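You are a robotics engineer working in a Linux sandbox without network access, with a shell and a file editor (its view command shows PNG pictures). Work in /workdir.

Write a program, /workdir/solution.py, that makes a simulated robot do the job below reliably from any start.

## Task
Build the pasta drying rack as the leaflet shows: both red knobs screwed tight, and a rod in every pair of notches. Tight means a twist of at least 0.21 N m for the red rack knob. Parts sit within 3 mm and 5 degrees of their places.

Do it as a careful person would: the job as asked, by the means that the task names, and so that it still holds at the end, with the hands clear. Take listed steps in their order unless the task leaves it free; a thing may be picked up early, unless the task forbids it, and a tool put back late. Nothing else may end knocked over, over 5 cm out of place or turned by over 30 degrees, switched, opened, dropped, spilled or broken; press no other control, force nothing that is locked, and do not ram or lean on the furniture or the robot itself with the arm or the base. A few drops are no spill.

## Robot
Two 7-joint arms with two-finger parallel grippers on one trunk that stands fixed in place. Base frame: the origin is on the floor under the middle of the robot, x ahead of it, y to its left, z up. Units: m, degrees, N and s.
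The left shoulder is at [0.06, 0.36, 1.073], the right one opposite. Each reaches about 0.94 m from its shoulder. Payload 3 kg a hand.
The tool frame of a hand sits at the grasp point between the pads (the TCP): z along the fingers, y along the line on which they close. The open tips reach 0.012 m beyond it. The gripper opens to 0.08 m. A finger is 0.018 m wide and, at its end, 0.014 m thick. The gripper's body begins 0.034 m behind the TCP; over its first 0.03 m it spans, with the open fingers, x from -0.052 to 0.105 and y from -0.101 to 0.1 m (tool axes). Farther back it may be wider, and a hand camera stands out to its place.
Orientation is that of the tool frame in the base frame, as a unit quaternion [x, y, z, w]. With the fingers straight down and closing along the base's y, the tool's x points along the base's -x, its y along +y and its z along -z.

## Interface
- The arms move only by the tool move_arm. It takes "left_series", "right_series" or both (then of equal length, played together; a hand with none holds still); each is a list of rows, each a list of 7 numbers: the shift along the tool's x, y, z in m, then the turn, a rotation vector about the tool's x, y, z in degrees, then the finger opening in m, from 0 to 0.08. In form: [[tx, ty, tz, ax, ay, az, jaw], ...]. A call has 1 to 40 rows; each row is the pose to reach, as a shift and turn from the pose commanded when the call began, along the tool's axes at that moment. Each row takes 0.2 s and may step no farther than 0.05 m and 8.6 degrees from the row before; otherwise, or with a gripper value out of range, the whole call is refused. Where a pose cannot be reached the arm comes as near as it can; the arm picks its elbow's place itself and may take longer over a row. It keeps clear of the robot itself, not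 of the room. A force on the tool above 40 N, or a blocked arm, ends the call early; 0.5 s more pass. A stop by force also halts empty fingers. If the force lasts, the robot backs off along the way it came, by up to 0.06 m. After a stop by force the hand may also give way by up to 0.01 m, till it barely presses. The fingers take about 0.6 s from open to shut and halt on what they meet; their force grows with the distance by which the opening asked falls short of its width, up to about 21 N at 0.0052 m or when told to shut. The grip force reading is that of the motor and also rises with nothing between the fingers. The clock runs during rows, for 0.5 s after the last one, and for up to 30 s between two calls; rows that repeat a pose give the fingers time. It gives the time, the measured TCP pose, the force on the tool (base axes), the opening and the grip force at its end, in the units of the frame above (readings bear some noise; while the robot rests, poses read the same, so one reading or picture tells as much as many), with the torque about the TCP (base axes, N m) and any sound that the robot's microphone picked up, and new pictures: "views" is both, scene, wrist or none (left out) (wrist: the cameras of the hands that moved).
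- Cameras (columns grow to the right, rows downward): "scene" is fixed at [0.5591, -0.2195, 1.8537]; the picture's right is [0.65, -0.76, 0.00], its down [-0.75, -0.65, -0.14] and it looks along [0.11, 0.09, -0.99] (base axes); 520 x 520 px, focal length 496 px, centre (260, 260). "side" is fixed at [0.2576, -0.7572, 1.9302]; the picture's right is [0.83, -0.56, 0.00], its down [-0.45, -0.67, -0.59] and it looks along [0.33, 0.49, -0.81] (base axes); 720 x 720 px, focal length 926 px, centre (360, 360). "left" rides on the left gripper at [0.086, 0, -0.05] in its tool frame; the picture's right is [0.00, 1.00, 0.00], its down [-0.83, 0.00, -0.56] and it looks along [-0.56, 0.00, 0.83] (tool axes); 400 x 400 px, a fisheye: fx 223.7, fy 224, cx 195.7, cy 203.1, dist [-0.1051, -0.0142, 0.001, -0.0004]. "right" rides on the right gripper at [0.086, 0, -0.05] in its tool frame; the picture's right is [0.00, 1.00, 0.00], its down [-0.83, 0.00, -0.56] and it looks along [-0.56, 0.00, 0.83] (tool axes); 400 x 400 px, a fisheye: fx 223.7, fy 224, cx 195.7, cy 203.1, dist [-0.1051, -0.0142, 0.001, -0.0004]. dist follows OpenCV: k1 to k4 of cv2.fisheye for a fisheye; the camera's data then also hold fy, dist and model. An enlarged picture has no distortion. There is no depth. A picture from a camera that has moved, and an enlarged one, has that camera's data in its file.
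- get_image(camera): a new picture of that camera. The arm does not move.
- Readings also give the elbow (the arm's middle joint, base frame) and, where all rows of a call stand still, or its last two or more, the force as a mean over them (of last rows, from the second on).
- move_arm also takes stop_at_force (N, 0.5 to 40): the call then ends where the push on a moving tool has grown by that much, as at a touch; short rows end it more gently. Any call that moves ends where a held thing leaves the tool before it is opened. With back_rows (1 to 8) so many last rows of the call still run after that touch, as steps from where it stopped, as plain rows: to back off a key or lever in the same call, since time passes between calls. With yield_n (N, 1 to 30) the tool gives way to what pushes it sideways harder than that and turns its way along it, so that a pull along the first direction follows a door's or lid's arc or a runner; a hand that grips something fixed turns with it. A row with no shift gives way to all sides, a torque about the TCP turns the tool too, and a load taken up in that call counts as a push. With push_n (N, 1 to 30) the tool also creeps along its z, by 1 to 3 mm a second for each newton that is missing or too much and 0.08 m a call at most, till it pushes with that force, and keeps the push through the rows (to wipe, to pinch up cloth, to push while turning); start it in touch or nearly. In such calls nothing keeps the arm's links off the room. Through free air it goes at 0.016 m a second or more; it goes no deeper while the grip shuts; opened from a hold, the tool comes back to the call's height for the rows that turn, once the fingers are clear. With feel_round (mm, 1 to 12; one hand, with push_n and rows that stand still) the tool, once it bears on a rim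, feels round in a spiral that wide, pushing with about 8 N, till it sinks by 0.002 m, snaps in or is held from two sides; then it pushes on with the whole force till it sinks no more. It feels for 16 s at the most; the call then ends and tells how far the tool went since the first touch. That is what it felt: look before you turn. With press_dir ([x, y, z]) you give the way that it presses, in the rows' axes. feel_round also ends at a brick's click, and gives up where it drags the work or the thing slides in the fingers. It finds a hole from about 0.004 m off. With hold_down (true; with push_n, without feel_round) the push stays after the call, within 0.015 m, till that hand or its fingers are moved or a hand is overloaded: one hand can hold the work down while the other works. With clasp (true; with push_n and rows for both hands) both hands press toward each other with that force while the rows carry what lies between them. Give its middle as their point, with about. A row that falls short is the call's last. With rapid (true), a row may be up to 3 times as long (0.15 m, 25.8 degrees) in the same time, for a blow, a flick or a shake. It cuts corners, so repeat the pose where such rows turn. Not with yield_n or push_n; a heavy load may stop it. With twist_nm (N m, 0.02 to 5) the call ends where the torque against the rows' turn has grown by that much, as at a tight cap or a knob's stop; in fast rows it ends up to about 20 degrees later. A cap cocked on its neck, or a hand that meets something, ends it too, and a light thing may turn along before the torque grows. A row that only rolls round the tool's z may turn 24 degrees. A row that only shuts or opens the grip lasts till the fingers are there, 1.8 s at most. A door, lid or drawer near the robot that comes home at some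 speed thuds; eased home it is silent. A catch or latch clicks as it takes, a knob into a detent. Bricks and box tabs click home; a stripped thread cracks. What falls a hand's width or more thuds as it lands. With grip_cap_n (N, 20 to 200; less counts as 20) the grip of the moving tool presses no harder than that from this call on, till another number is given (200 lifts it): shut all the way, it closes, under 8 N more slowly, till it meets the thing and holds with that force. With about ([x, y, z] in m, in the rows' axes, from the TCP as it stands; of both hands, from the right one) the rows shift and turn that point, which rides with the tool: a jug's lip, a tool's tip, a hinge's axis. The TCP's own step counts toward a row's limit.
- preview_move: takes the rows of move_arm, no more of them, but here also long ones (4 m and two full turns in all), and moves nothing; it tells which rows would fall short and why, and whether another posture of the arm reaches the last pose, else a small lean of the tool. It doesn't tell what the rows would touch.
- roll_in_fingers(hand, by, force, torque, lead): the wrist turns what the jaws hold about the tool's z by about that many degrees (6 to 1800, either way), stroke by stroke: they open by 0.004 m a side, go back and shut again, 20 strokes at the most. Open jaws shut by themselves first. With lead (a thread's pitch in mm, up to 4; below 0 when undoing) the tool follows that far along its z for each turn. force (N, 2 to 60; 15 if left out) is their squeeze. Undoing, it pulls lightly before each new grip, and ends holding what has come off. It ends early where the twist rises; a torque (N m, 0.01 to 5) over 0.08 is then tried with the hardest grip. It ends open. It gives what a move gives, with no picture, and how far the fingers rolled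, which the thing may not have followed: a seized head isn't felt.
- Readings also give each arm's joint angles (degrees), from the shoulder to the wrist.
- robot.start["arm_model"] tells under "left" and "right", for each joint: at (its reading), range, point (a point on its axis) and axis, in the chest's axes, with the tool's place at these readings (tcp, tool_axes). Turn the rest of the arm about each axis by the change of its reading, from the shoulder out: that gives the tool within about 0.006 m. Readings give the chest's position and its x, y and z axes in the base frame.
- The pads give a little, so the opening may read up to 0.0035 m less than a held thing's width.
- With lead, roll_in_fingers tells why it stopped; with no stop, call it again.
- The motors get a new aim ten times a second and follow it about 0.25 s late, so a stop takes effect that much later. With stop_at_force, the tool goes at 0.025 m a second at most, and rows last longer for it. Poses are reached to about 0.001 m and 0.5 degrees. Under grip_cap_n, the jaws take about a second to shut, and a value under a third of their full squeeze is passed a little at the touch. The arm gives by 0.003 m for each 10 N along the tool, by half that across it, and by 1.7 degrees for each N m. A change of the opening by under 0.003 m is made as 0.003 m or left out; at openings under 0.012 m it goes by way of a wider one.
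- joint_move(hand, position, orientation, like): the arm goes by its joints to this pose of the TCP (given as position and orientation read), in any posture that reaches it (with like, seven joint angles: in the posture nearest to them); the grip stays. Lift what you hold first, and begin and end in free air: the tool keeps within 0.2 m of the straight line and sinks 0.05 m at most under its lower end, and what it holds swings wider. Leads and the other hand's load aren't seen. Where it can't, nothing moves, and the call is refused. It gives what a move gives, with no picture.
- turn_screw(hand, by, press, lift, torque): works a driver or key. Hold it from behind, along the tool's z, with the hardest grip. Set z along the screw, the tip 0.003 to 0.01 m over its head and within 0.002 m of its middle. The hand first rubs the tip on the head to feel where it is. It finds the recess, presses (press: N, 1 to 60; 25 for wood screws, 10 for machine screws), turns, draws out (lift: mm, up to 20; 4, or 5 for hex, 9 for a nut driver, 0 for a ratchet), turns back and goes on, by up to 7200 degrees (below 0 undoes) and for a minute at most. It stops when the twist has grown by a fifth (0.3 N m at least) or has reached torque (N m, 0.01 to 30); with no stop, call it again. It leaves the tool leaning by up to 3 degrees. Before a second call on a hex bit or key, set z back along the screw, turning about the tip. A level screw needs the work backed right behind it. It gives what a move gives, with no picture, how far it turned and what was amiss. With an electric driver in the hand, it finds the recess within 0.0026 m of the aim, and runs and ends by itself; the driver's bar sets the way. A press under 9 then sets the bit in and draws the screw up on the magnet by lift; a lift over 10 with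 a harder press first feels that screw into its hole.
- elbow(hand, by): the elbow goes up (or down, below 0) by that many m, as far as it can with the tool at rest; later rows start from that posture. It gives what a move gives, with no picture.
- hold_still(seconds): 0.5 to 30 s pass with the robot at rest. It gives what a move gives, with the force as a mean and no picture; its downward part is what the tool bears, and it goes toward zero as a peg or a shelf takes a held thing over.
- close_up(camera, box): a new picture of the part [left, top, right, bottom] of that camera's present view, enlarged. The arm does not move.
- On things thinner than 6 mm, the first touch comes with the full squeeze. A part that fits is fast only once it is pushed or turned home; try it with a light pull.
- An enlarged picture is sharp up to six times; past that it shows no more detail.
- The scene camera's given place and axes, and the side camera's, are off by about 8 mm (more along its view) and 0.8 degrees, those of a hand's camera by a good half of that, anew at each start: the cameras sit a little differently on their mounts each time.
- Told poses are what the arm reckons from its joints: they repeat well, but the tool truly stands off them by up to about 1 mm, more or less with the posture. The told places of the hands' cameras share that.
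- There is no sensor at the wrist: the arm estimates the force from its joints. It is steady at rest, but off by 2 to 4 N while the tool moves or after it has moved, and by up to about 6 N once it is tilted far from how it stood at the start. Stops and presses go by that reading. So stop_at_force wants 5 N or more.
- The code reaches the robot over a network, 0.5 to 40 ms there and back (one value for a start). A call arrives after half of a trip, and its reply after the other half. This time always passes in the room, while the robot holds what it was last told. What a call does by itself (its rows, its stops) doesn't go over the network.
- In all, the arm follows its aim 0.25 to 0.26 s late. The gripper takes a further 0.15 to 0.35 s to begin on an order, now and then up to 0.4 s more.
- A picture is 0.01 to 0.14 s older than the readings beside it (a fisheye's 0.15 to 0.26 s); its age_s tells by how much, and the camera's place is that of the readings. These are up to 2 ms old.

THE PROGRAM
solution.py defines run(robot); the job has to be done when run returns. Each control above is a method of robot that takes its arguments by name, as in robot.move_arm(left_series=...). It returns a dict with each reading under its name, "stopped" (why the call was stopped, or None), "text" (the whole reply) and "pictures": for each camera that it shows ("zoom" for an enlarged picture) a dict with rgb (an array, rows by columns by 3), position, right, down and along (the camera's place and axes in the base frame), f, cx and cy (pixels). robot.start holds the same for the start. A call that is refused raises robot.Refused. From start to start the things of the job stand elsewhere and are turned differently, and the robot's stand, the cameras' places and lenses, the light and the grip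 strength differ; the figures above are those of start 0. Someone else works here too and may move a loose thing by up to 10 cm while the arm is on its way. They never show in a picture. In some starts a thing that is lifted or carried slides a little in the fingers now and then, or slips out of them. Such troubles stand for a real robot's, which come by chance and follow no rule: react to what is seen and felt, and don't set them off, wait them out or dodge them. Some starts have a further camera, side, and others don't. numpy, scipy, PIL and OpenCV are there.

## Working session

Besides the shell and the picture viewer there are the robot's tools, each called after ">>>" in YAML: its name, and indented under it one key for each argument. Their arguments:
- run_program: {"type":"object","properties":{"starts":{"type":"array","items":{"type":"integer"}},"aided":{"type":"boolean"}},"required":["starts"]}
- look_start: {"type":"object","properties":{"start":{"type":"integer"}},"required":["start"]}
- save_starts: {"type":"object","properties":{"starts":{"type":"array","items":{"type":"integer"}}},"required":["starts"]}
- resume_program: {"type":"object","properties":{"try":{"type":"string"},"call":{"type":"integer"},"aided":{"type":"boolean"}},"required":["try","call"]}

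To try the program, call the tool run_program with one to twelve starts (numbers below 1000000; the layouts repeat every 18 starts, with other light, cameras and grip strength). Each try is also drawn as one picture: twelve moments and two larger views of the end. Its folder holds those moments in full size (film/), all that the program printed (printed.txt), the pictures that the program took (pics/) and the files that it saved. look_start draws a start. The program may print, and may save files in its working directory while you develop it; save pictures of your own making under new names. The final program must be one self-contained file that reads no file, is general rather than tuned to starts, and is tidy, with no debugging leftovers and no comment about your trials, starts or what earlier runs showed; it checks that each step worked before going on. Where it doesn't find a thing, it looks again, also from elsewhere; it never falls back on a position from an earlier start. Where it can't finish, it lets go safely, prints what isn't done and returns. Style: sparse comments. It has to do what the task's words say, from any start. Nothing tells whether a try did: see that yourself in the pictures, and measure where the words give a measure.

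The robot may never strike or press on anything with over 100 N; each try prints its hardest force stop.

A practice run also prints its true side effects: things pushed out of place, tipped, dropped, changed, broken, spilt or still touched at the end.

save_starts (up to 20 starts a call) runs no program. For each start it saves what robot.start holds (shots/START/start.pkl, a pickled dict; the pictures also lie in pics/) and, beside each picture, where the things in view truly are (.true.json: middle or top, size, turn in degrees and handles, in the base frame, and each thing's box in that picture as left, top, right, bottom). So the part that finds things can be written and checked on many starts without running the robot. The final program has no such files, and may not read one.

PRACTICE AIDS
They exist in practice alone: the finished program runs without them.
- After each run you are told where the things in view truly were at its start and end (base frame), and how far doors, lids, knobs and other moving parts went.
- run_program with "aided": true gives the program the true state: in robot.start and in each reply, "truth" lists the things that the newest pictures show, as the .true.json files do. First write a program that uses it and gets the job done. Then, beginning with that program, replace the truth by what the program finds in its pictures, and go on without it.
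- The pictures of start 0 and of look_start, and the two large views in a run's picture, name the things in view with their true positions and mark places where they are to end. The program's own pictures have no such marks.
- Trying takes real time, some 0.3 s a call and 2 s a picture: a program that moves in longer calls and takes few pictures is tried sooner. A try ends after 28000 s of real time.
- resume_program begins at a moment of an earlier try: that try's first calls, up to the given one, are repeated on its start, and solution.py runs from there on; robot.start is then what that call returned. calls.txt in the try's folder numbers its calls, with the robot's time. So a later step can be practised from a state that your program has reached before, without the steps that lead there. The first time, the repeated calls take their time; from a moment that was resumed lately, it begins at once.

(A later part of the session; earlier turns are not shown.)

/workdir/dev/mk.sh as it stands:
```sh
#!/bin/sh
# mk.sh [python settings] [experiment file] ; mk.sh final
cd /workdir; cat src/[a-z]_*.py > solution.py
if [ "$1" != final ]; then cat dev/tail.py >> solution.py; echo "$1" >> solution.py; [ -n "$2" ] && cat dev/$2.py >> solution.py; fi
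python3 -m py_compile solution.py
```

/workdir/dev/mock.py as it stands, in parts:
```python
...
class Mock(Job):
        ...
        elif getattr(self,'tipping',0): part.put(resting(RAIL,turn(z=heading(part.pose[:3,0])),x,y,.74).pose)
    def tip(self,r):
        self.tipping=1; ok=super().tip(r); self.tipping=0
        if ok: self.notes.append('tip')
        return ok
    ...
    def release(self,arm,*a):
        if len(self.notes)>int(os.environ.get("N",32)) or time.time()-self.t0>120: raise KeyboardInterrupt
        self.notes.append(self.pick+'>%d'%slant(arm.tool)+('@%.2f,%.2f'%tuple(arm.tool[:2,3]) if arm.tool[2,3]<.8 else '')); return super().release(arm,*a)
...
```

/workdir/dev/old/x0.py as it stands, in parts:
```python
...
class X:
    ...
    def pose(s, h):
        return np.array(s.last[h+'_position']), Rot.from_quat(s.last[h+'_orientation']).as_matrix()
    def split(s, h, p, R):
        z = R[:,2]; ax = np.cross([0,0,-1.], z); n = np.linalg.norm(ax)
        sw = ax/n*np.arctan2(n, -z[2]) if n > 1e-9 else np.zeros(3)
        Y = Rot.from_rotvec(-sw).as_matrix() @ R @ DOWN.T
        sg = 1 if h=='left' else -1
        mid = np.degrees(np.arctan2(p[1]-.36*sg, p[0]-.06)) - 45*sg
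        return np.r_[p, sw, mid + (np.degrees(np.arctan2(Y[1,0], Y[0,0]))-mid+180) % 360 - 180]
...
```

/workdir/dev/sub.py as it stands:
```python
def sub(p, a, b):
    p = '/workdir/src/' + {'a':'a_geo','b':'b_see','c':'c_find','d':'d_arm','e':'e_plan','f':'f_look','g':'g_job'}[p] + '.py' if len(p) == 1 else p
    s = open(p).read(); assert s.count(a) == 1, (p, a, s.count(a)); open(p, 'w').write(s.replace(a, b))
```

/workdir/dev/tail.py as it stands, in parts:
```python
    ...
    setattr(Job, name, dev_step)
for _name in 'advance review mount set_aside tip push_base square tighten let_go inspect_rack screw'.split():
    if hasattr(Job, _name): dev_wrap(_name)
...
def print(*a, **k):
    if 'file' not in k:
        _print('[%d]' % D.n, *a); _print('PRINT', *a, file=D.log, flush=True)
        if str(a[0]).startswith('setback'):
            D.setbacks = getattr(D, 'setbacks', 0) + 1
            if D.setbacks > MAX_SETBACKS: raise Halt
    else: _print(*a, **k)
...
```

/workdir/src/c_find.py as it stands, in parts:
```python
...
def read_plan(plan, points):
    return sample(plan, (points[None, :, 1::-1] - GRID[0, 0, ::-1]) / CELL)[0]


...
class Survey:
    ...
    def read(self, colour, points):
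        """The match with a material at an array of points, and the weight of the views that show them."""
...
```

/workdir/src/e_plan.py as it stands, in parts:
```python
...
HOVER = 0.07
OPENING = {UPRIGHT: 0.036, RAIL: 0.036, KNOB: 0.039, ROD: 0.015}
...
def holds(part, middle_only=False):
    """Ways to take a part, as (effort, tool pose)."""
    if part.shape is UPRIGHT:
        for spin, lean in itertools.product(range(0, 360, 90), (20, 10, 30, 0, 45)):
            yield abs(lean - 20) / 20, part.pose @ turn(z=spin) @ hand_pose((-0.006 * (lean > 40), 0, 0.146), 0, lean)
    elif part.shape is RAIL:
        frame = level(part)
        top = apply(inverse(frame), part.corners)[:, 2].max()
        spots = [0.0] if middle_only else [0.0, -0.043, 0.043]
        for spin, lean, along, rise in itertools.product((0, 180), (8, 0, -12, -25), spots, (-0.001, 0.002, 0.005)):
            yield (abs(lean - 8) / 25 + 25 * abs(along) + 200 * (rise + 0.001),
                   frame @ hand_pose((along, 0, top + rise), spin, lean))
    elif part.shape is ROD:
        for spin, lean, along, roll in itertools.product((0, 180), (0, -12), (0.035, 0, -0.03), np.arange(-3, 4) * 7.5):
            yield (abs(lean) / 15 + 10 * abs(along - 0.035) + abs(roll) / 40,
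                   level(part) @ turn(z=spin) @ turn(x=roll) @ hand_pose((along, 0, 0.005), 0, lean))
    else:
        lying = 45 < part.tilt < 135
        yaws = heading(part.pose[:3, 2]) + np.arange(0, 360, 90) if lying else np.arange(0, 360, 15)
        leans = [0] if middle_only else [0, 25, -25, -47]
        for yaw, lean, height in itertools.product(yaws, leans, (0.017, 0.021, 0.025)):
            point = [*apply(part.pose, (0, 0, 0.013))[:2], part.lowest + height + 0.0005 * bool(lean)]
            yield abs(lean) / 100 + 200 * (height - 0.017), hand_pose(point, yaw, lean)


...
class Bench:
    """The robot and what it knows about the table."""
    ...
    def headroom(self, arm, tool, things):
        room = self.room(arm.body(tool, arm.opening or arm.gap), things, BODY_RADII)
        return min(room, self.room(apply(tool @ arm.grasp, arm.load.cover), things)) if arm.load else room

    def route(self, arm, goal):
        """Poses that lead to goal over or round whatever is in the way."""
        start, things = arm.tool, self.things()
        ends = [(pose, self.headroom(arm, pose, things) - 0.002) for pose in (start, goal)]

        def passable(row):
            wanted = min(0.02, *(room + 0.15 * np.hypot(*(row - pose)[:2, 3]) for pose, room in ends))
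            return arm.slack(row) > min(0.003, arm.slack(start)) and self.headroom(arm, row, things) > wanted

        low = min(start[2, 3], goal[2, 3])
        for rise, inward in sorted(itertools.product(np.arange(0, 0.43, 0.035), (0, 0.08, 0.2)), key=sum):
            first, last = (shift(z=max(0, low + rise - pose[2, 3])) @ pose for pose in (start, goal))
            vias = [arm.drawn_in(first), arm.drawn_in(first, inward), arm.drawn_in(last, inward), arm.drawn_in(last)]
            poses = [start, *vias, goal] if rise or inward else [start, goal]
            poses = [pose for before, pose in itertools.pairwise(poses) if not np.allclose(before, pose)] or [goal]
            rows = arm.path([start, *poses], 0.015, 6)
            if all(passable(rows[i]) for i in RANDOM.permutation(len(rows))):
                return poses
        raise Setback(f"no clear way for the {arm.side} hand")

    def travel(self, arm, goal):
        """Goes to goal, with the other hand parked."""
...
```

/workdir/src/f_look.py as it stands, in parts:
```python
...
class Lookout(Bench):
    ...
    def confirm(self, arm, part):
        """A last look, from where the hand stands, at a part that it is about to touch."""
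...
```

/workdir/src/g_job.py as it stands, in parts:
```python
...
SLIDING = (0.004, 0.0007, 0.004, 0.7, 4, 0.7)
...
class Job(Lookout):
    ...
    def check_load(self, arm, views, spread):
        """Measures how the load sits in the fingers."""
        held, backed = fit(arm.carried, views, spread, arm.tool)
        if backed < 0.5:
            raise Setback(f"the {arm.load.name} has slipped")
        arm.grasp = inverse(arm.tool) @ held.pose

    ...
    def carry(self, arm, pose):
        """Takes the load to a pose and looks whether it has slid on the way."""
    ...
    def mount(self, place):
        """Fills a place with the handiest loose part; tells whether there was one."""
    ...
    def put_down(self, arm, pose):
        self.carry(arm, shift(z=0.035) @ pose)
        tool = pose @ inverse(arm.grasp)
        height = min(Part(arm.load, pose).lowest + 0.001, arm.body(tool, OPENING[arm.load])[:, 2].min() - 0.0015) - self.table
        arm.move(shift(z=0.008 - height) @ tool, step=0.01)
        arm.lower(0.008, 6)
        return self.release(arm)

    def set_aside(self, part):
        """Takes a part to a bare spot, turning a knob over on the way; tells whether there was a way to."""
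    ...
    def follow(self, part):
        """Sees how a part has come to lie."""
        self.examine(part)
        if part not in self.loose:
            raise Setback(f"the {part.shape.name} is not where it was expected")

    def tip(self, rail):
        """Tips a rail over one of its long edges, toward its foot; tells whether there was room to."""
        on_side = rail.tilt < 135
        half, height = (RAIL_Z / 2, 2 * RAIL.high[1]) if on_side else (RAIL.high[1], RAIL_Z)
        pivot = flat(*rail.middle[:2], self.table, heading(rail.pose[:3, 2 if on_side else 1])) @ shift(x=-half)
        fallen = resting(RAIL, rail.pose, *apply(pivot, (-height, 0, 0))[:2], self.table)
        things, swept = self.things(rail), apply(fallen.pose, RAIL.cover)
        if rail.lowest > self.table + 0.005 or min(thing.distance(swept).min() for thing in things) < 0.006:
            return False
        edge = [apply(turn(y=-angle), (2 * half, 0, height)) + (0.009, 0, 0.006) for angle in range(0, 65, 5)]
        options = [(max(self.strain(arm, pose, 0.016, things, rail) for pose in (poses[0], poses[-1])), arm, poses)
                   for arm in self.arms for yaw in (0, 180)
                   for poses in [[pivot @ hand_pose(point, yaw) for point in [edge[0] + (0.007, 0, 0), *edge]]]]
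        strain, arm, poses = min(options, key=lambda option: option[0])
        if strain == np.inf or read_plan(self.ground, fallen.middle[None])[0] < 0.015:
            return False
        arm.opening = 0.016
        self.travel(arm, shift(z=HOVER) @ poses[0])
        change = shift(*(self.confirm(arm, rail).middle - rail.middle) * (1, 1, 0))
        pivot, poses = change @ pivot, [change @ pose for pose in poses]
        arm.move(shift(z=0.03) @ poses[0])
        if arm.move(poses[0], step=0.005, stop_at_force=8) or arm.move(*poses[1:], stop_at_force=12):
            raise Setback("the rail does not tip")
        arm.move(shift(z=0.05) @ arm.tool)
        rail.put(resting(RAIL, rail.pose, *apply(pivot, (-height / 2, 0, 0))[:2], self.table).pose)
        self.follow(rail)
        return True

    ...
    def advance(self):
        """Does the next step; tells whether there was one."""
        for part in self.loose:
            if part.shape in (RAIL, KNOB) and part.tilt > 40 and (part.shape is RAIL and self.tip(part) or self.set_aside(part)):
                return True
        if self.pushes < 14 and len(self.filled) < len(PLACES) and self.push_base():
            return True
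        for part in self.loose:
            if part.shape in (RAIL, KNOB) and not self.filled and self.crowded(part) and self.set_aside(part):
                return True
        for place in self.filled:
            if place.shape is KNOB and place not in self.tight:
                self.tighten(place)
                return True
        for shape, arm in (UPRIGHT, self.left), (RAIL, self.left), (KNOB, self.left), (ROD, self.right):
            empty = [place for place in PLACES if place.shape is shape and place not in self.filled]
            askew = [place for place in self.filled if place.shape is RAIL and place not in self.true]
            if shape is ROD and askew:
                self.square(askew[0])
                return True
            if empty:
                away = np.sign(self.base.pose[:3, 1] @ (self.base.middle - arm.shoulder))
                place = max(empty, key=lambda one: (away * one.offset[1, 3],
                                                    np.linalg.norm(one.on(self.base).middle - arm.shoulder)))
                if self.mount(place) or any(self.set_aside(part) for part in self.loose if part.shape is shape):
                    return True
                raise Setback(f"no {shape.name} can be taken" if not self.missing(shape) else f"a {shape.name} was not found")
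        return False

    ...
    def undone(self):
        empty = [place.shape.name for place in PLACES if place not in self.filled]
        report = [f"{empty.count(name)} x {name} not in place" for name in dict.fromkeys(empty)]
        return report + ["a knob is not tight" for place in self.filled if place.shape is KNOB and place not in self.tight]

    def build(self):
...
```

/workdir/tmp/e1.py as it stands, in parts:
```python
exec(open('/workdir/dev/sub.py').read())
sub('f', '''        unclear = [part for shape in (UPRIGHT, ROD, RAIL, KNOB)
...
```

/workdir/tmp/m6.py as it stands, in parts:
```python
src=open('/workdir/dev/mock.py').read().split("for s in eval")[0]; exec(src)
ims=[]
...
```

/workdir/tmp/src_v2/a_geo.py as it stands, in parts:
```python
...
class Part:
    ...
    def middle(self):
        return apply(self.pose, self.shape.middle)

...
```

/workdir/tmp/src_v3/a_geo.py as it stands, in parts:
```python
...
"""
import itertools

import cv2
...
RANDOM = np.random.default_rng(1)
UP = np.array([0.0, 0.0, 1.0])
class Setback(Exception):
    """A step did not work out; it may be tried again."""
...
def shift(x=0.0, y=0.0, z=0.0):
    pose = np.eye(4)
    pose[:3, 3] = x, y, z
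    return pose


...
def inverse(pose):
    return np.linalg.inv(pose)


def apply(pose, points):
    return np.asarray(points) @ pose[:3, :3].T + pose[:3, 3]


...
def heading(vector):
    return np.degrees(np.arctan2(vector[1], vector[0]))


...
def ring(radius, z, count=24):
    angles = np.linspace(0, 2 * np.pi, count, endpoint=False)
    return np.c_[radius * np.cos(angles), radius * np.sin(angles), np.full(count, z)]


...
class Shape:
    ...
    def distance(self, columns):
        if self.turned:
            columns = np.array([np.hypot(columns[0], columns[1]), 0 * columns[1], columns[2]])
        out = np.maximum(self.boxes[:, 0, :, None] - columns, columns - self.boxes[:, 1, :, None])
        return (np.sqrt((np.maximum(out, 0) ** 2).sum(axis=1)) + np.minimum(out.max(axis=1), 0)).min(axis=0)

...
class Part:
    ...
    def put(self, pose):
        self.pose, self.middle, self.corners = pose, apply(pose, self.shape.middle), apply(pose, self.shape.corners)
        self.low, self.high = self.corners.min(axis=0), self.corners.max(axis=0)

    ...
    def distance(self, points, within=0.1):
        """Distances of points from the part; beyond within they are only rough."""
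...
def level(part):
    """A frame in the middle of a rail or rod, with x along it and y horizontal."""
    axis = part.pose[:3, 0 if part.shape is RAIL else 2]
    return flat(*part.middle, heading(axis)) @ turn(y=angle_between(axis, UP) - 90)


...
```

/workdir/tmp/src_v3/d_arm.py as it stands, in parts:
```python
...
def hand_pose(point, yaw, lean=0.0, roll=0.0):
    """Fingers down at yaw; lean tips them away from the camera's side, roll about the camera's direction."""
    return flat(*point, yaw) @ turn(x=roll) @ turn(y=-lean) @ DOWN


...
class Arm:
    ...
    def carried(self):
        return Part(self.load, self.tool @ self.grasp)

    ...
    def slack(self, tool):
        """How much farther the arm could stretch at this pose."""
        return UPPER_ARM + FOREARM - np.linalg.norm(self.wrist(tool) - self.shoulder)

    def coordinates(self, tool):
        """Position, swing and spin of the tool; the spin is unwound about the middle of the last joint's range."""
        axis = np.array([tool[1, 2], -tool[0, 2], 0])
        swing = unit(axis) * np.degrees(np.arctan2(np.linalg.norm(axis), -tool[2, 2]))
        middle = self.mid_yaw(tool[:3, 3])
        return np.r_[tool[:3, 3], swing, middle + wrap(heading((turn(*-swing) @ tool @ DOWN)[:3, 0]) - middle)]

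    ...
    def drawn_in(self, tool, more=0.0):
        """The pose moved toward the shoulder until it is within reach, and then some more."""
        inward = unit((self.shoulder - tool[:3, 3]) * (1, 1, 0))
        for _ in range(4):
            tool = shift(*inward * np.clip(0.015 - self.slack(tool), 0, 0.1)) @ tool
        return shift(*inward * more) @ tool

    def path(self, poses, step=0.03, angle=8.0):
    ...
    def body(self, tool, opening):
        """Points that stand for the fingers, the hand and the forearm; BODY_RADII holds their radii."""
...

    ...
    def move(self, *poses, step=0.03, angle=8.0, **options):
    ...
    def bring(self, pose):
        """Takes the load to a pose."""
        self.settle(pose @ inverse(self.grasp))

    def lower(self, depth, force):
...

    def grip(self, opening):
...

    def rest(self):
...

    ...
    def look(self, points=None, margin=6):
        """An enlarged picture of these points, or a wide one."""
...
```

```bash
cd /workdir; cat dev/drag.py | head -50; cat dev/q.py | head -30
```

```text
def main(job):
    def truth():
        t=[t for t in job.call('get_image',camera='scene')['truth'] if 'rack base' in t['name']]
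        return t and t[0]
    t=[t for t in job.robot.start['truth'] if 'rack base' in t['name']][0]
    B=flat(*t['centre'],t['yaw'])@shift(z=.015); arm=job.left
    job.right.move(shift(z=.03)@job.right.tool, job.right.home)
    az=arm.bearing(B[:3,3])
    for press,lean,move in [(20,0,(-.04,0,-15)),(26,0,(0,.02,15)),(25,8,(-.03,-.02,-20))]:
        hand=hand_pose((0,0,0),az,-lean)
        hand=hand if arm.slack(B@hand)>arm.slack(B@hand_pose((0,0,0),az,lean)) or 1 else hand
        opts=[hand_pose((0,0,0),az,s*lean) for s in (1,-1)]
        hand=max(opts,key=lambda h:arm.slack(shift(*B[:3,3])@h))
        tips=apply(hand,FINGER_POINTS); low=tips[tips[:,2].argmin()]
        tool=shift(*B[:3,3])@shift(z=-low[2])@hand
        arm.opening=.08
        arm.move(shift(z=max(0,1.05-arm.tool[2,3])if press==20 else 0)@arm.tool,arm.drawn_in(shift(z=.25 if press==20 else .03)@tool),shift(z=.01)@tool)
        print('touch',arm.move(shift(z=-.006)@tool,step=.0015,stop_at_force=6),(arm.tool[2,3]-tool[2,3])*1e3,'slack',arm.slack(tool))
        B2=shift(move[0],move[1])@B@turn(z=move[2])
        T0=arm.tool
        rows=arm.path([T0,B2@inverse(B)@T0],.006,2)
        for k in range(12):
            arm.play([untwist(inverse(T0)@shift(z=-.0007)@T0)]); arm.rest(); print(k,arm.tool[2,3],arm.reading('contact_force'))
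            if arm.reading('contact_force')[2]>press-3: break
        arm.play([untwist(inverse(T0)@r) for r in rows+rows[-1:]*2])
        print('F',arm.reading('contact_force'),arm.reading('torque'),'tool moved',untwist(arm.tool@inverse(B2@inverse(B)@T0))[3:],(arm.tool-B2@inverse(B)@T0)[:3,3]*1e3)
        arm.move(shift(z=.03)@arm.tool)
        arm.move(shift(-.2,.15,.25)@arm.tool)
        t=truth(); print('want',B2[:2,3],heading(B2[:3,0]),'got',t['centre'],t['yaw'])
        arm.move(shift(.2,-.15,-.25)@arm.tool)
        B=flat(*t['centre'],t['yaw'])@shift(z=.015)
def state(job, tag):
    r = job.robot.get_image(camera='left'); L = job.left
    T = r['truth']; near = lambda n: min((t for t in T if n in t['name']), key=lambda t: np.linalg.norm(np.array(t['centre'])[:2] - L.tool[:2,3]), default=dict(yaw=0,centre=[0,0,0],tilt=0))
    k, u, ra, b = near('knob'), near('upright'), near('rail'), near('rack base')
    print(tag, 'yaw %.1f' % L.coordinates(L.tool)[6], 'Tz', L.reading('torque')[2], 'gap', L.gap, 'k-u %d up %d rail %d base %d' % (wrap(k['yaw'] - u['yaw']), u['yaw'], ra['yaw'], b['yaw']))
def main(job):
    L = job.left; axis = L.tool[:3,3].copy()
    state(job, 'start')
    job.turn_knob(L, axis, 60, 7); state(job, 'free')
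    for k in range(30):
        job.turn_knob(L, axis, 3, 3); L.rest(); state(job, k)
    L.grip(.038); L.rest(); state(job, 'open')
```

```bash
cd /workdir; cat > tmp/e2.py <<'EOF'
exec(open('/workdir/dev/sub.py').read())
sub('a', 'import itertools\n', 'import contextlib\nimport itertools\n')
sub('e', '''        for yaw, lean, height in itertools.product(yaws, leans, (0.017, 0.021, 0.025)):
            point = [*apply(part.pose, (0, 0, 0.013))[:2], part.lowest + height + 0.0005 * bool(lean)]
            yield abs(lean) / 100 + 200 * (height - 0.017), hand_pose(point, yaw, lean)
''', '''        for yaw, lean, height in itertools.product(yaws, leans, (0.017, 0.021, 0.025, 0.03)):
            point = [*apply(part.pose, (0, 0, 0.013))[:2], part.lowest + height + 0.0005 * bool(lean)]
            hold = hand_pose(point, yaw, lean)
            if height < 0.03 or abs(hold[:3, 1] @ part.pose[:3, 2]) > 0.9 and not lean:
                yield abs(lean) / 100 + 200 * (height - 0.017), hold
''')
sub('g', '''        self.carry(arm, shift(z=0.035) @ pose)
        tool = pose @ inverse(arm.grasp)
        height = min(Part(arm.load, pose).lowest + 0.001, arm.body(tool, OPENING[arm.load])[:, 2].min() - 0.0015) - self.table
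        arm.move(shift(z=0.008 - height) @ tool, step=0.01)
        arm.lower(0.008, 6)
        return self.release(arm)
''', '''        self.travel(arm, shift(z=0.035) @ pose @ inverse(arm.grasp))
        arm.rest()
        with contextlib.suppress(Setback):
            self.check_load(arm, [arm.look(arm.carried.corners, 16)], SLIDING)
            arm.bring(shift(z=0.02) @ pose)
        lowest = min(arm.carried.lowest + 0.001, arm.body(arm.tool, OPENING[arm.load])[:, 2].min() - 0.0015)
        arm.lower(lowest - self.table, 6)
        return self.release(arm)
''')
sub('g', '''    def tip(self, rail):''', '''    def slide(self, part):
        """Slides a part, with the fingertips on its top, away from what leaves no room for a grip."""
        things, floor = self.things(part), self.floor(*part.middle[:2])
        points, top = apply(part.pose, part.shape.cover), apply(part.pose, part.shape.points)[:, 2].max()
        beside = [thing for thing in things if thing.high[2] > part.lowest + 0.003]

        def room(step):
            moved = points + step
            if self.floor(*(part.middle + 1.3 * step)[:2]) != floor or read_plan(self.ground, moved).min() <= 0:
                return 0
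            return min(thing.distance(moved).min() for thing in beside)

        step = max(np.vstack([ring(0.03, 0), ring(0.015, 0)]), key=room)
        yaw = heading(level(part)[:3, 0])
        options = [(max(self.strain(arm, pose, 0, things, part) for pose in (tool, shift(*step) @ tool)) + abs(lean) / 8,
                    arm, tool) for arm in self.arms for spin in range(0, 360, 90) for lean in (0, -8, 8, -16, 16)
                   for tool in [hand_pose((*part.middle[:2], top), yaw + spin, lean) @ shift(z=-0.012 - abs(lean) / 6000)]]
        strain, arm, tool = min(options, key=lambda option: option[0])
        if strain == np.inf or top > floor + 0.04 or room(step) < room(0 * step) + 0.005:
            return False
        arm.opening = 0.036
        self.travel(arm, shift(z=HOVER) @ tool)
        seen = self.confirm(arm, part)
        arm.grip(0)
        arm.move(shift(*seen.middle - part.middle + 0.006 * UP) @ tool)
        if not arm.lower(0.012, 6):
            raise Setback(f"the fingers missed the {part.shape.name}")
        arm.move(shift(*step) @ arm.tool, step=0.003, stop_at_force=15)
        arm.move(shift(z=0.04) @ arm.tool, step=0.01)
        part.put(shift(*step) @ seen.pose)
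        self.follow(part)
        return True

    def tip(self, rail):''')
sub('g', '''                if self.mount(place) or any(self.set_aside(part) for part in self.loose if part.shape is shape):
''', '''                parts = [part for part in self.loose if part.shape is shape]
                if self.mount(place) or any(map(self.set_aside, parts)) or any(map(self.slide, parts)):
''')
sub('/workdir/dev/tail.py', "set_aside tip push_base", "set_aside tip slide push_base")
sub('/workdir/dev/mock.py', "    def tip(self,r):", """    def slide(self,r):
        self.width=0; low=Arm.lower; Arm.lower=lambda a,d,f: low(a,.006,f) or True
        ok=super().slide(r); Arm.lower=low
        if ok: self.notes.append('slide')
        return ok
    def tip(self,r):""")
EOF
python tmp/e2.py; cat > tmp/m7.py <<'EOF'
src=open('/workdir/dev/mock.py').read().split("for s in eval")[0]; exec(src)
_route=Bench.route
def route(self,arm,goal):
    try: return _route(self,arm,goal)
    except Setback:
        things=self.things()
        print('NO ROUTE',arm.side,arm.load and arm.load.name,arm.coordinates(arm.tool),arm.coordinates(goal),[(round(self.headroom(arm,p,things),4),round(arm.slack(p),3)) for p in (arm.tool,goal)])
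        for rise in (.035,.07,.14,.21):
            a,b=(arm.drawn_in(shift(z=max(0,min(arm.tool[2,3],goal[2,3])+rise-p[2,3]))@p) for p in (arm.tool,goal))
            print(rise,' '.join('%d'%(self.headroom(arm,r,things)*1e3) for r in arm.path([arm.tool,a,b,goal],.015,6)))
        raise
Bench.route=route
for s in eval(sys.argv[1]):
    m=Mock(s); m.build(); print(s,m.undone(),' '.join(m.notes))
EOF
timeout 400 python tmp/m7.py "[3,7,8,9,15]"
```

```text
NO ROUTE right rod [ 0.6702 -0.1332  0.8    -1.0438 -7.427   0.     82.    ] [  0.7336   0.2008   0.9618  21.0105 -21.414    0.     134.4552] [(0.025, np.float64(0.174)), (np.float64(0.0105), np.float64(0.022))]
0.035 25 25 23 11 1 -3 -3 -4 -4 -5 -4 -5 -4 -5 -5 -7 -8 1 -5 -6 -2 -4 -3 -5 -2 0 5 10 10
0.07 25 23 23 22 22 9 0 -1 -4 -2 -5 -5 -4 -5 -4 -4 -2 1 -1 -4 -7 -8 -5 -3 -4 0 2 6 10 10
0.14 25 23 23 22 22 22 19 5 1 1 -2 -4 -3 -2 -3 -3 -5 -4 -3 0 0 0 0 0 -8 -6 -3 4 3 8 7 9 10 10
0.21 25 23 22 22 22 22 12 1 1 2 14 25 25 25 25 25 25 25 25 25 25 25 25 25 25 25 25 25 25 25 25 25 25 25 25 25 25 25 21 20 10
setback: no clear way for the right hand
3 [] knoL47>25@0.65,0.66 knoL25>46@0.69,0.66 push(0.749,0.112,-37) push(0.710,0.090,-43) push(0.683,0.102,-45) uprL20>20 uprL20>20 raiL8>8 raiL8>8@0.65,0.30 raiL8>8 knoL0 knoL0 rodR7>7@0.60,-0.11 rodR0>30 rodR0>37 rodR7>30 rodR0>30 rodR0>0 rodR7>37 rodR7>37 rodR15>37
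NO ROUTE left knob [  0.667   0.294   0.808  -0.      0.      0.    -45.   ] [  0.7749   0.1472   0.987    0.      -0.       0.     -68.4291] [(np.float64(0.0126), np.float64(0.194)), (np.float64(0.0205), np.float64(0.051))]
0.035 12 9 9 -1 -1 -3 -4 -2 -5 -4 -3 -4 -5 -5 -3 5 6 11 20 20
0.07 12 9 9 9 9 -1 1 4 1 -3 -2 -5 -5 -5 -3 2 10 9 13 20 20
0.14 12 9 9 9 9 9 16 25 25 25 25 19 10 5 8 11 14 17 20 23 18 17 20 20
0.21 12 9 9 9 9 11 22 25 25 25 25 25 25 25 25 25 25 25 25 25 25 25 25 25 25 25 25 25 25 20
setback: no clear way for the left hand
7 [] raiL8>8@0.72,0.60 knoL25>46@0.62,0.57 tip knoL0>0@0.67,0.56 knoL25>46@0.64,0.55 push(0.693,0.110,-155) uprL20>20 uprL20>20 raiL8>8 raiL8>8 knoL0>0@0.67,0.65 knoL0 knoL0 rodR7>15 rodR0>37 rodR7>30 rodR0>37 rodR0>0 rodR0>37 rodR7>37 rodR15>37
8 [] knoL0>0@0.67,0.53 knoL25>46@0.68,0.55 push(0.697,0.051,-152) uprL20>20 uprL20>20 raiL8>8 slide raiL8>8 knoL0 knoL0 rodR7>0 rodR0>37 rodR0>30 rodR0>30 rodR0>0 rodR7>37 rodR7>37 rodR15>37
9 [] knoL25>46@0.70,0.65 knoL25>46@0.70,0.65 push(0.728,0.027,37) push(0.700,0.016,42) uprL20>20 uprL20>20 raiL8>8 slide raiL8>8 knoL0 knoL0 rodR7>22 rodR0>37 rodR0>30 rodR0>30 rodR7>7 rodR7>37 rodR0>37 rodR15>37
15 [] push(0.720,-0.019,178) push(0.682,0.062,-169) uprL20>20 knoL0>25@0.65,0.66 knoL25>46@0.68,0.58 uprL20>20 raiL8>8 raiL8>8 knoL0 knoL0 rodR7>7 rodR0>37 rodR0>30 rodR0>30 rodR0>7 rodR7>37 rodR7>37 rodR15>37
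```

```bash
cd /workdir; cat > tmp/e3.py <<'EOF'
exec(open('/workdir/dev/sub.py').read())
s=open('/workdir/src/e_plan.py').read()
a=s.index('        def passable(row):'); b=s.index('        raise Setback(f"no clear way')
s=s[:a]+'''        def passable(row, margin):
            wanted = min(margin, *(room + 0.15 * np.hypot(*(row - pose)[:2, 3]) for pose, room in ends))
            return arm.slack(row) > min(0.003, arm.slack(start)) and self.headroom(arm, row, things) > wanted

        low = min(start[2, 3], goal[2, 3])
        detours = sorted(itertools.product(np.arange(0, 0.43, 0.035), (0, 0.08, 0.2), (0, 0.06, -0.06)),
                         key=lambda detour: np.abs(detour) @ (1, 1, 4))
        for margin, (rise, inward, sideways) in itertools.product((0.02, 0.008, 0.003), detours):
            one, other = (shift(y=sideways * (pose[2, 3] == low)) @ pose for pose in (start, goal))
            first, last = (shift(z=max(0, low + rise - pose[2, 3])) @ pose for pose in (one, other))
            vias = [arm.drawn_in(first), arm.drawn_in(first, inward), arm.drawn_in(last, inward), arm.drawn_in(last)]
            poses = [start, one, *vias, other, goal] if rise or inward or sideways else [start, goal]
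            poses = [pose for before, pose in itertools.pairwise(poses) if not np.allclose(before, pose)] or [goal]
            rows = arm.path([start, *poses], 0.015, 6)
            if all(passable(rows[i], margin) for i in RANDOM.permutation(len(rows))):
                return poses
'''+s[b:]
open('/workdir/src/e_plan.py','w').write(s)
EOF
python tmp/e3.py; timeout 400 python tmp/m7.py "[3,7]"; sh dev/mk.sh "MAX_SETBACKS=4"
```

```text
3 [] knoL47>25@0.65,0.66 knoL25>46@0.69,0.66 push(0.749,0.112,-37) push(0.710,0.090,-43) push(0.683,0.102,-45) uprL20>20 uprL20>20 raiL8>8 raiL8>8@0.65,0.30 raiL8>8 knoL0 knoL0 rodR7>30 rodR0>37 rodR0>30 rodR7>30 rodR0>0 rodR0>37 rodR7>37 rodR15>37
7 [] raiL8>8@0.72,0.60 knoL25>46@0.62,0.57 tip knoL0>0@0.67,0.56 knoL25>46@0.64,0.55 push(0.693,0.110,-155) uprL20>20 uprL20>20 raiL8>8 raiL8>8 knoL0 knoL0 rodR7>7 rodR0>37 rodR0>30 rodR0>30 rodR0>0 rodR7>37 rodR7>37 rodR15>37
```

>>> run_program:
  starts: [8,9,15,12]
  aided: true

```text
start 8: the program ran to its end; ended at 779 s after 476 calls; force stops 0; side effects: none; picture: runs/037_start8/film.png
truly, at the start (base frame, m): pasta rack base middle [0.766, -0.006, 0.755], turned -146.0 degrees; pasta rack upright middle [0.86, 0.263, 0.843], turned -88.0 degrees; notched rail middle [0.69, 0.445, 0.749], turned 95.0 degrees; pasta rack upright middle [0.79, 0.261, 0.843], turned -88.0 degrees; notched rail middle [0.773, 0.332, 0.765], turned -88.0 degrees; drying rod middle [0.666, -0.32, 0.76], turned 180.0 degrees; drying rod middle [0.694, -0.32, 0.76], turned 0.0 degrees; drying rod middle [0.726, -0.32, 0.76], turned 180.0 degrees; drying rod middle [0.756, -0.32, 0.76], turned 180.0 degrees; drying rod middle [0.786, -0.32, 0.76], turned 180.0 degrees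; drying rod middle [0.816, -0.32, 0.76], turned 180.0 degrees; drying rod middle [0.844, -0.32, 0.76], turned 0.0 degrees; drying rod middle [0.876, -0.32, 0.76], turned 180.0 degrees; red rack knob middle [0.715, 0.184, 0.753], turned 139.0 degrees; red rack knob middle [0.654, 0.235, 0.767], turned 18.0 degrees; pasta rack parts board middle [0.773, 0.32, 0.752], turned -88.0 degrees
truly, at the end (base frame, m): pasta rack base middle [0.718, 0.068, 0.755], turned -146.0 degrees; pasta rack upright middle [0.792, 0.119, 0.85], turned -145.0 degrees; notched rail middle [0.69, 0.445, 0.749], turned 95.0 degrees; pasta rack upright middle [0.77, 0.37, 0.78], turned -88.0 degrees; notched rail middle [0.773, 0.332, 0.765], turned -88.0 degrees; drying rod middle [0.666, -0.32, 0.76], turned 180.0 degrees; drying rod middle [0.694, -0.32, 0.76], turned 0.0 degrees; drying rod middle [0.726, -0.32, 0.76], turned 180.0 degrees; drying rod middle [0.756, -0.32, 0.76], turned 180.0 degrees; drying rod middle [0.786, -0.32, 0.76], turned 180.0 degrees; drying rod middle [0.816, -0.32, 0.76], turned 180.0 degrees; drying rod middle [0.844, -0.32, 0.76], turned 0.0 degrees; drying rod middle [0.876, -0.32, 0.76], turned 180.0 degrees; red rack knob middle [0.677, 0.556, 0.751], turned -73.0 degrees; red rack knob middle [0.654, 0.234, 0.767], turned 18.0 degrees; pasta rack parts board middle [0.773, 0.32, 0.752], turned -88.0 degrees
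[130] setback: stopped in row 1 (left hand): the held thing left the tool; the commanded pose is now the measured one
[238] setback: no upright can be taken
[321] setback: no upright can be taken
[397] setback: no upright can be taken
[476] setback: the fingers missed the upright
halted
calls 476 views 123 real 743

start 9: the program ran to its end; ended at 744 s after 480 calls; force stops 0; side effects: dryer board is still touched; picture: runs/037_start9/film.png
truly, at the start (base frame, m): pasta rack base middle [0.781, -0.001, 0.755], turned 48.0 degrees; pasta rack upright middle [0.818, 0.253, 0.843], turned -95.0 degrees; notched rail middle [0.822, 0.434, 0.749], turned -98.0 degrees; pasta rack upright middle [0.748, 0.259, 0.843], turned -95.0 degrees; notched rail middle [0.638, 0.423, 0.765], turned 9.0 degrees; drying rod middle [0.665, -0.354, 0.76], turned -175.0 degrees; drying rod middle [0.694, -0.352, 0.76], turned 5.0 degrees; drying rod middle [0.725, -0.349, 0.76], turned -175.0 degrees; drying rod middle [0.755, -0.347, 0.76], turned -175.0 degrees; drying rod middle [0.785, -0.344, 0.76], turned -175.0 degrees; drying rod middle [0.814, -0.342, 0.76], turned -175.0 degrees; drying rod middle [0.843, -0.339, 0.76], turned 5.0 degrees; drying rod middle [0.874, -0.337, 0.76], turned -175.0 degrees; red rack knob middle [0.7, 0.254, 0.767], turned 32.0 degrees; red rack knob middle [0.644, 0.192, 0.751], turned 10.0 degrees; pasta rack parts board middle [0.738, 0.32, 0.752], turned -95.0 degrees
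truly, at the end (base frame, m): pasta rack base middle [0.726, 0.023, 0.755], turned 45.0 degrees; pasta rack upright middle [0.662, -0.041, 0.85], turned -44.0 degrees; notched rail middle [0.822, 0.434, 0.749], turned -98.0 degrees; pasta rack upright middle [0.789, 0.087, 0.85], turned -135.0 degrees; notched rail middle [0.79, 0.087, 0.929], turned 46.0 degrees; drying rod middle [0.665, -0.354, 0.76], turned -175.0 degrees; drying rod middle [0.694, -0.352, 0.76], turned 5.0 degrees; drying rod middle [0.725, -0.349, 0.76], turned -175.0 degrees; drying rod middle [0.755, -0.347, 0.76], turned -175.0 degrees; drying rod middle [0.785, -0.344, 0.76], turned -175.0 degrees; drying rod middle [0.814, -0.342, 0.76], turned -175.0 degrees; drying rod middle [0.843, -0.339, 0.76], turned 5.0 degrees; drying rod middle [0.874, -0.337, 0.76], turned -175.0 degrees; red rack knob middle [0.7, 0.254, 0.767], turned 32.0 degrees; red rack knob middle [0.634, 0.669, 0.754], turned -172.0 degrees; pasta rack parts board middle [0.738, 0.32, 0.752], turned -95.0 degrees
[220] setback: the fingers met something beside the rail
[269] setback: no upright can be taken
[338] setback: the upright is not where it was
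[406] setback: the knob is not where it was
[480] setback: the fingers met something beside the rail
halted
calls 480 views 123 real 705

start 15: the program ran to its end; ended at 1299 s after 775 calls; force stops 0; side effects: none; picture: runs/037_start15/film.png
truly, at the start (base frame, m): pasta rack base middle [0.806, 0.081, 0.755], turned 140.0 degrees; pasta rack upright middle [0.854, 0.318, 0.843], turned -95.0 degrees; notched rail middle [0.78, 0.455, 0.765], turned -95.0 degrees; pasta rack upright middle [0.784, 0.324, 0.843], turned -95.0 degrees; notched rail middle [0.775, 0.397, 0.765], turned -95.0 degrees; drying rod middle [0.664, -0.289, 0.76], turned 174.0 degrees; drying rod middle [0.692, -0.292, 0.76], turned -6.0 degrees; drying rod middle [0.723, -0.296, 0.76], turned 174.0 degrees; drying rod middle [0.753, -0.299, 0.76], turned 174.0 degrees; drying rod middle [0.783, -0.302, 0.76], turned 174.0 degrees; drying rod middle [0.813, -0.306, 0.76], turned 174.0 degrees; drying rod middle [0.841, -0.309, 0.76], turned -6.0 degrees; drying rod middle [0.872, -0.312, 0.76], turned 174.0 degrees; red rack knob middle [0.658, 0.363, 0.767], turned 74.0 degrees; red rack knob middle [0.781, 0.266, 0.753], turned -138.0 degrees; rod board middle [0.767, -0.301, 0.752], turned -96.0 degrees
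truly, at the end (base frame, m): pasta rack base middle [0.681, 0.126, 0.755], turned -171.0 degrees; pasta rack upright middle [0.592, 0.111, 0.85], turned -169.0 degrees; notched rail middle [0.592, 0.111, 0.929], turned -171.0 degrees; pasta rack upright middle [0.77, 0.141, 0.851], turned -171.0 degrees; notched rail middle [0.77, 0.141, 0.929], turned -169.0 degrees; drying rod middle [0.663, 0.233, 0.934], turned 100.0 degrees; drying rod middle [0.667, 0.207, 0.934], turned 100.0 degrees; drying rod middle [0.672, 0.181, 0.934], turned 100.0 degrees; drying rod middle [0.678, 0.156, 0.934], turned 100.0 degrees; drying rod middle [0.676, 0.095, 0.937], turned -84.0 degrees; drying rod middle [0.691, 0.071, 0.934], turned 100.0 degrees; drying rod middle [0.695, 0.045, 0.934], turned 100.0 degrees; drying rod middle [0.7, 0.02, 0.934], turned 99.0 degrees; red rack knob middle [0.77, 0.141, 0.949], turned 24.0 degrees; red rack knob middle [0.592, 0.111, 0.949], turned 168.0 degrees; orange tea towel middle [0.718, -0.577, 0.761], its own corners [[0.66, -0.475, 0.741], [0.747, -0.506, 0.741], [0.809, -0.523, 0.741], [0.709, -0.687, 0.741]], 25% lying open
[69] setback: the base is not where it was expected
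[634] setback: stopped in row 8 (right hand): the held thing left the tool; the commanded pose is now the measured one
[775] the rack is built
calls 775 views 123 real 1546

start 12: the program ran to its end; ended at 1390 s after 955 calls; force stops 0; side effects: none; picture: runs/037_start12/film.png
truly, at the start (base frame, m): pasta rack base middle [0.756, 0.021, 0.755], turned -110.0 degrees; pasta rack upright middle [0.855, 0.32, 0.843], turned -90.0 degrees; notched rail middle [0.765, 0.486, 0.764], turned 73.0 degrees; pasta rack upright middle [0.785, 0.32, 0.843], turned -90.0 degrees; notched rail middle [0.786, 0.391, 0.765], turned -93.0 degrees; drying rod middle [0.666, -0.27, 0.76], turned 180.0 degrees; drying rod middle [0.694, -0.27, 0.76], turned 0.0 degrees; drying rod middle [0.726, -0.27, 0.76], turned 180.0 degrees; drying rod middle [0.756, -0.27, 0.76], turned 180.0 degrees; drying rod middle [0.786, -0.27, 0.76], turned 180.0 degrees; drying rod middle [0.816, -0.27, 0.76], turned 180.0 degrees; drying rod middle [0.844, -0.27, 0.76], turned 0.0 degrees; drying rod middle [0.876, -0.27, 0.76], turned 180.0 degrees; red rack knob middle [0.726, 0.241, 0.751], turned 106.0 degrees; red rack knob middle [0.599, 0.311, 0.751], turned -18.0 degrees; rod board middle [0.77, -0.27, 0.752], turned -90.0 degrees
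truly, at the end (base frame, m): pasta rack base middle [0.746, 0.026, 0.755], turned -116.0 degrees; pasta rack upright middle [0.785, 0.107, 0.85], turned -118.0 degrees; notched rail middle [0.708, -0.055, 0.929], turned 65.0 degrees; pasta rack upright middle [0.708, -0.055, 0.85], turned 156.0 degrees; notched rail middle [0.785, 0.107, 0.929], turned -115.0 degrees; drying rod middle [0.844, -0.019, 0.934], turned -25.0 degrees; drying rod middle [0.82, -0.009, 0.934], turned -26.0 degrees; drying rod middle [0.798, 0.003, 0.934], turned -26.0 degrees; drying rod middle [0.774, 0.014, 0.934], turned -25.0 degrees; drying rod middle [0.72, 0.041, 0.934], turned -26.0 degrees; drying rod middle [0.697, 0.05, 0.934], turned -25.0 degrees; drying rod middle [0.673, 0.061, 0.934], turned -25.0 degrees; drying rod middle [0.649, 0.073, 0.934], turned 155.0 degrees; red rack knob middle [0.785, 0.107, 0.949], turned -45.0 degrees; red rack knob middle [0.708, -0.055, 0.949], turned -3.0 degrees; orange tea towel middle [0.718, -0.577, 0.761], its own corners [[0.66, -0.475, 0.741], [0.747, -0.506, 0.741], [0.809, -0.523, 0.741], [0.709, -0.687, 0.741]], 25% lying open
[513] setback: the knob does not go home
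[888] setback: the fingers met something beside the rod
[955] the rack is built
calls 955 views 123 real 1737
```

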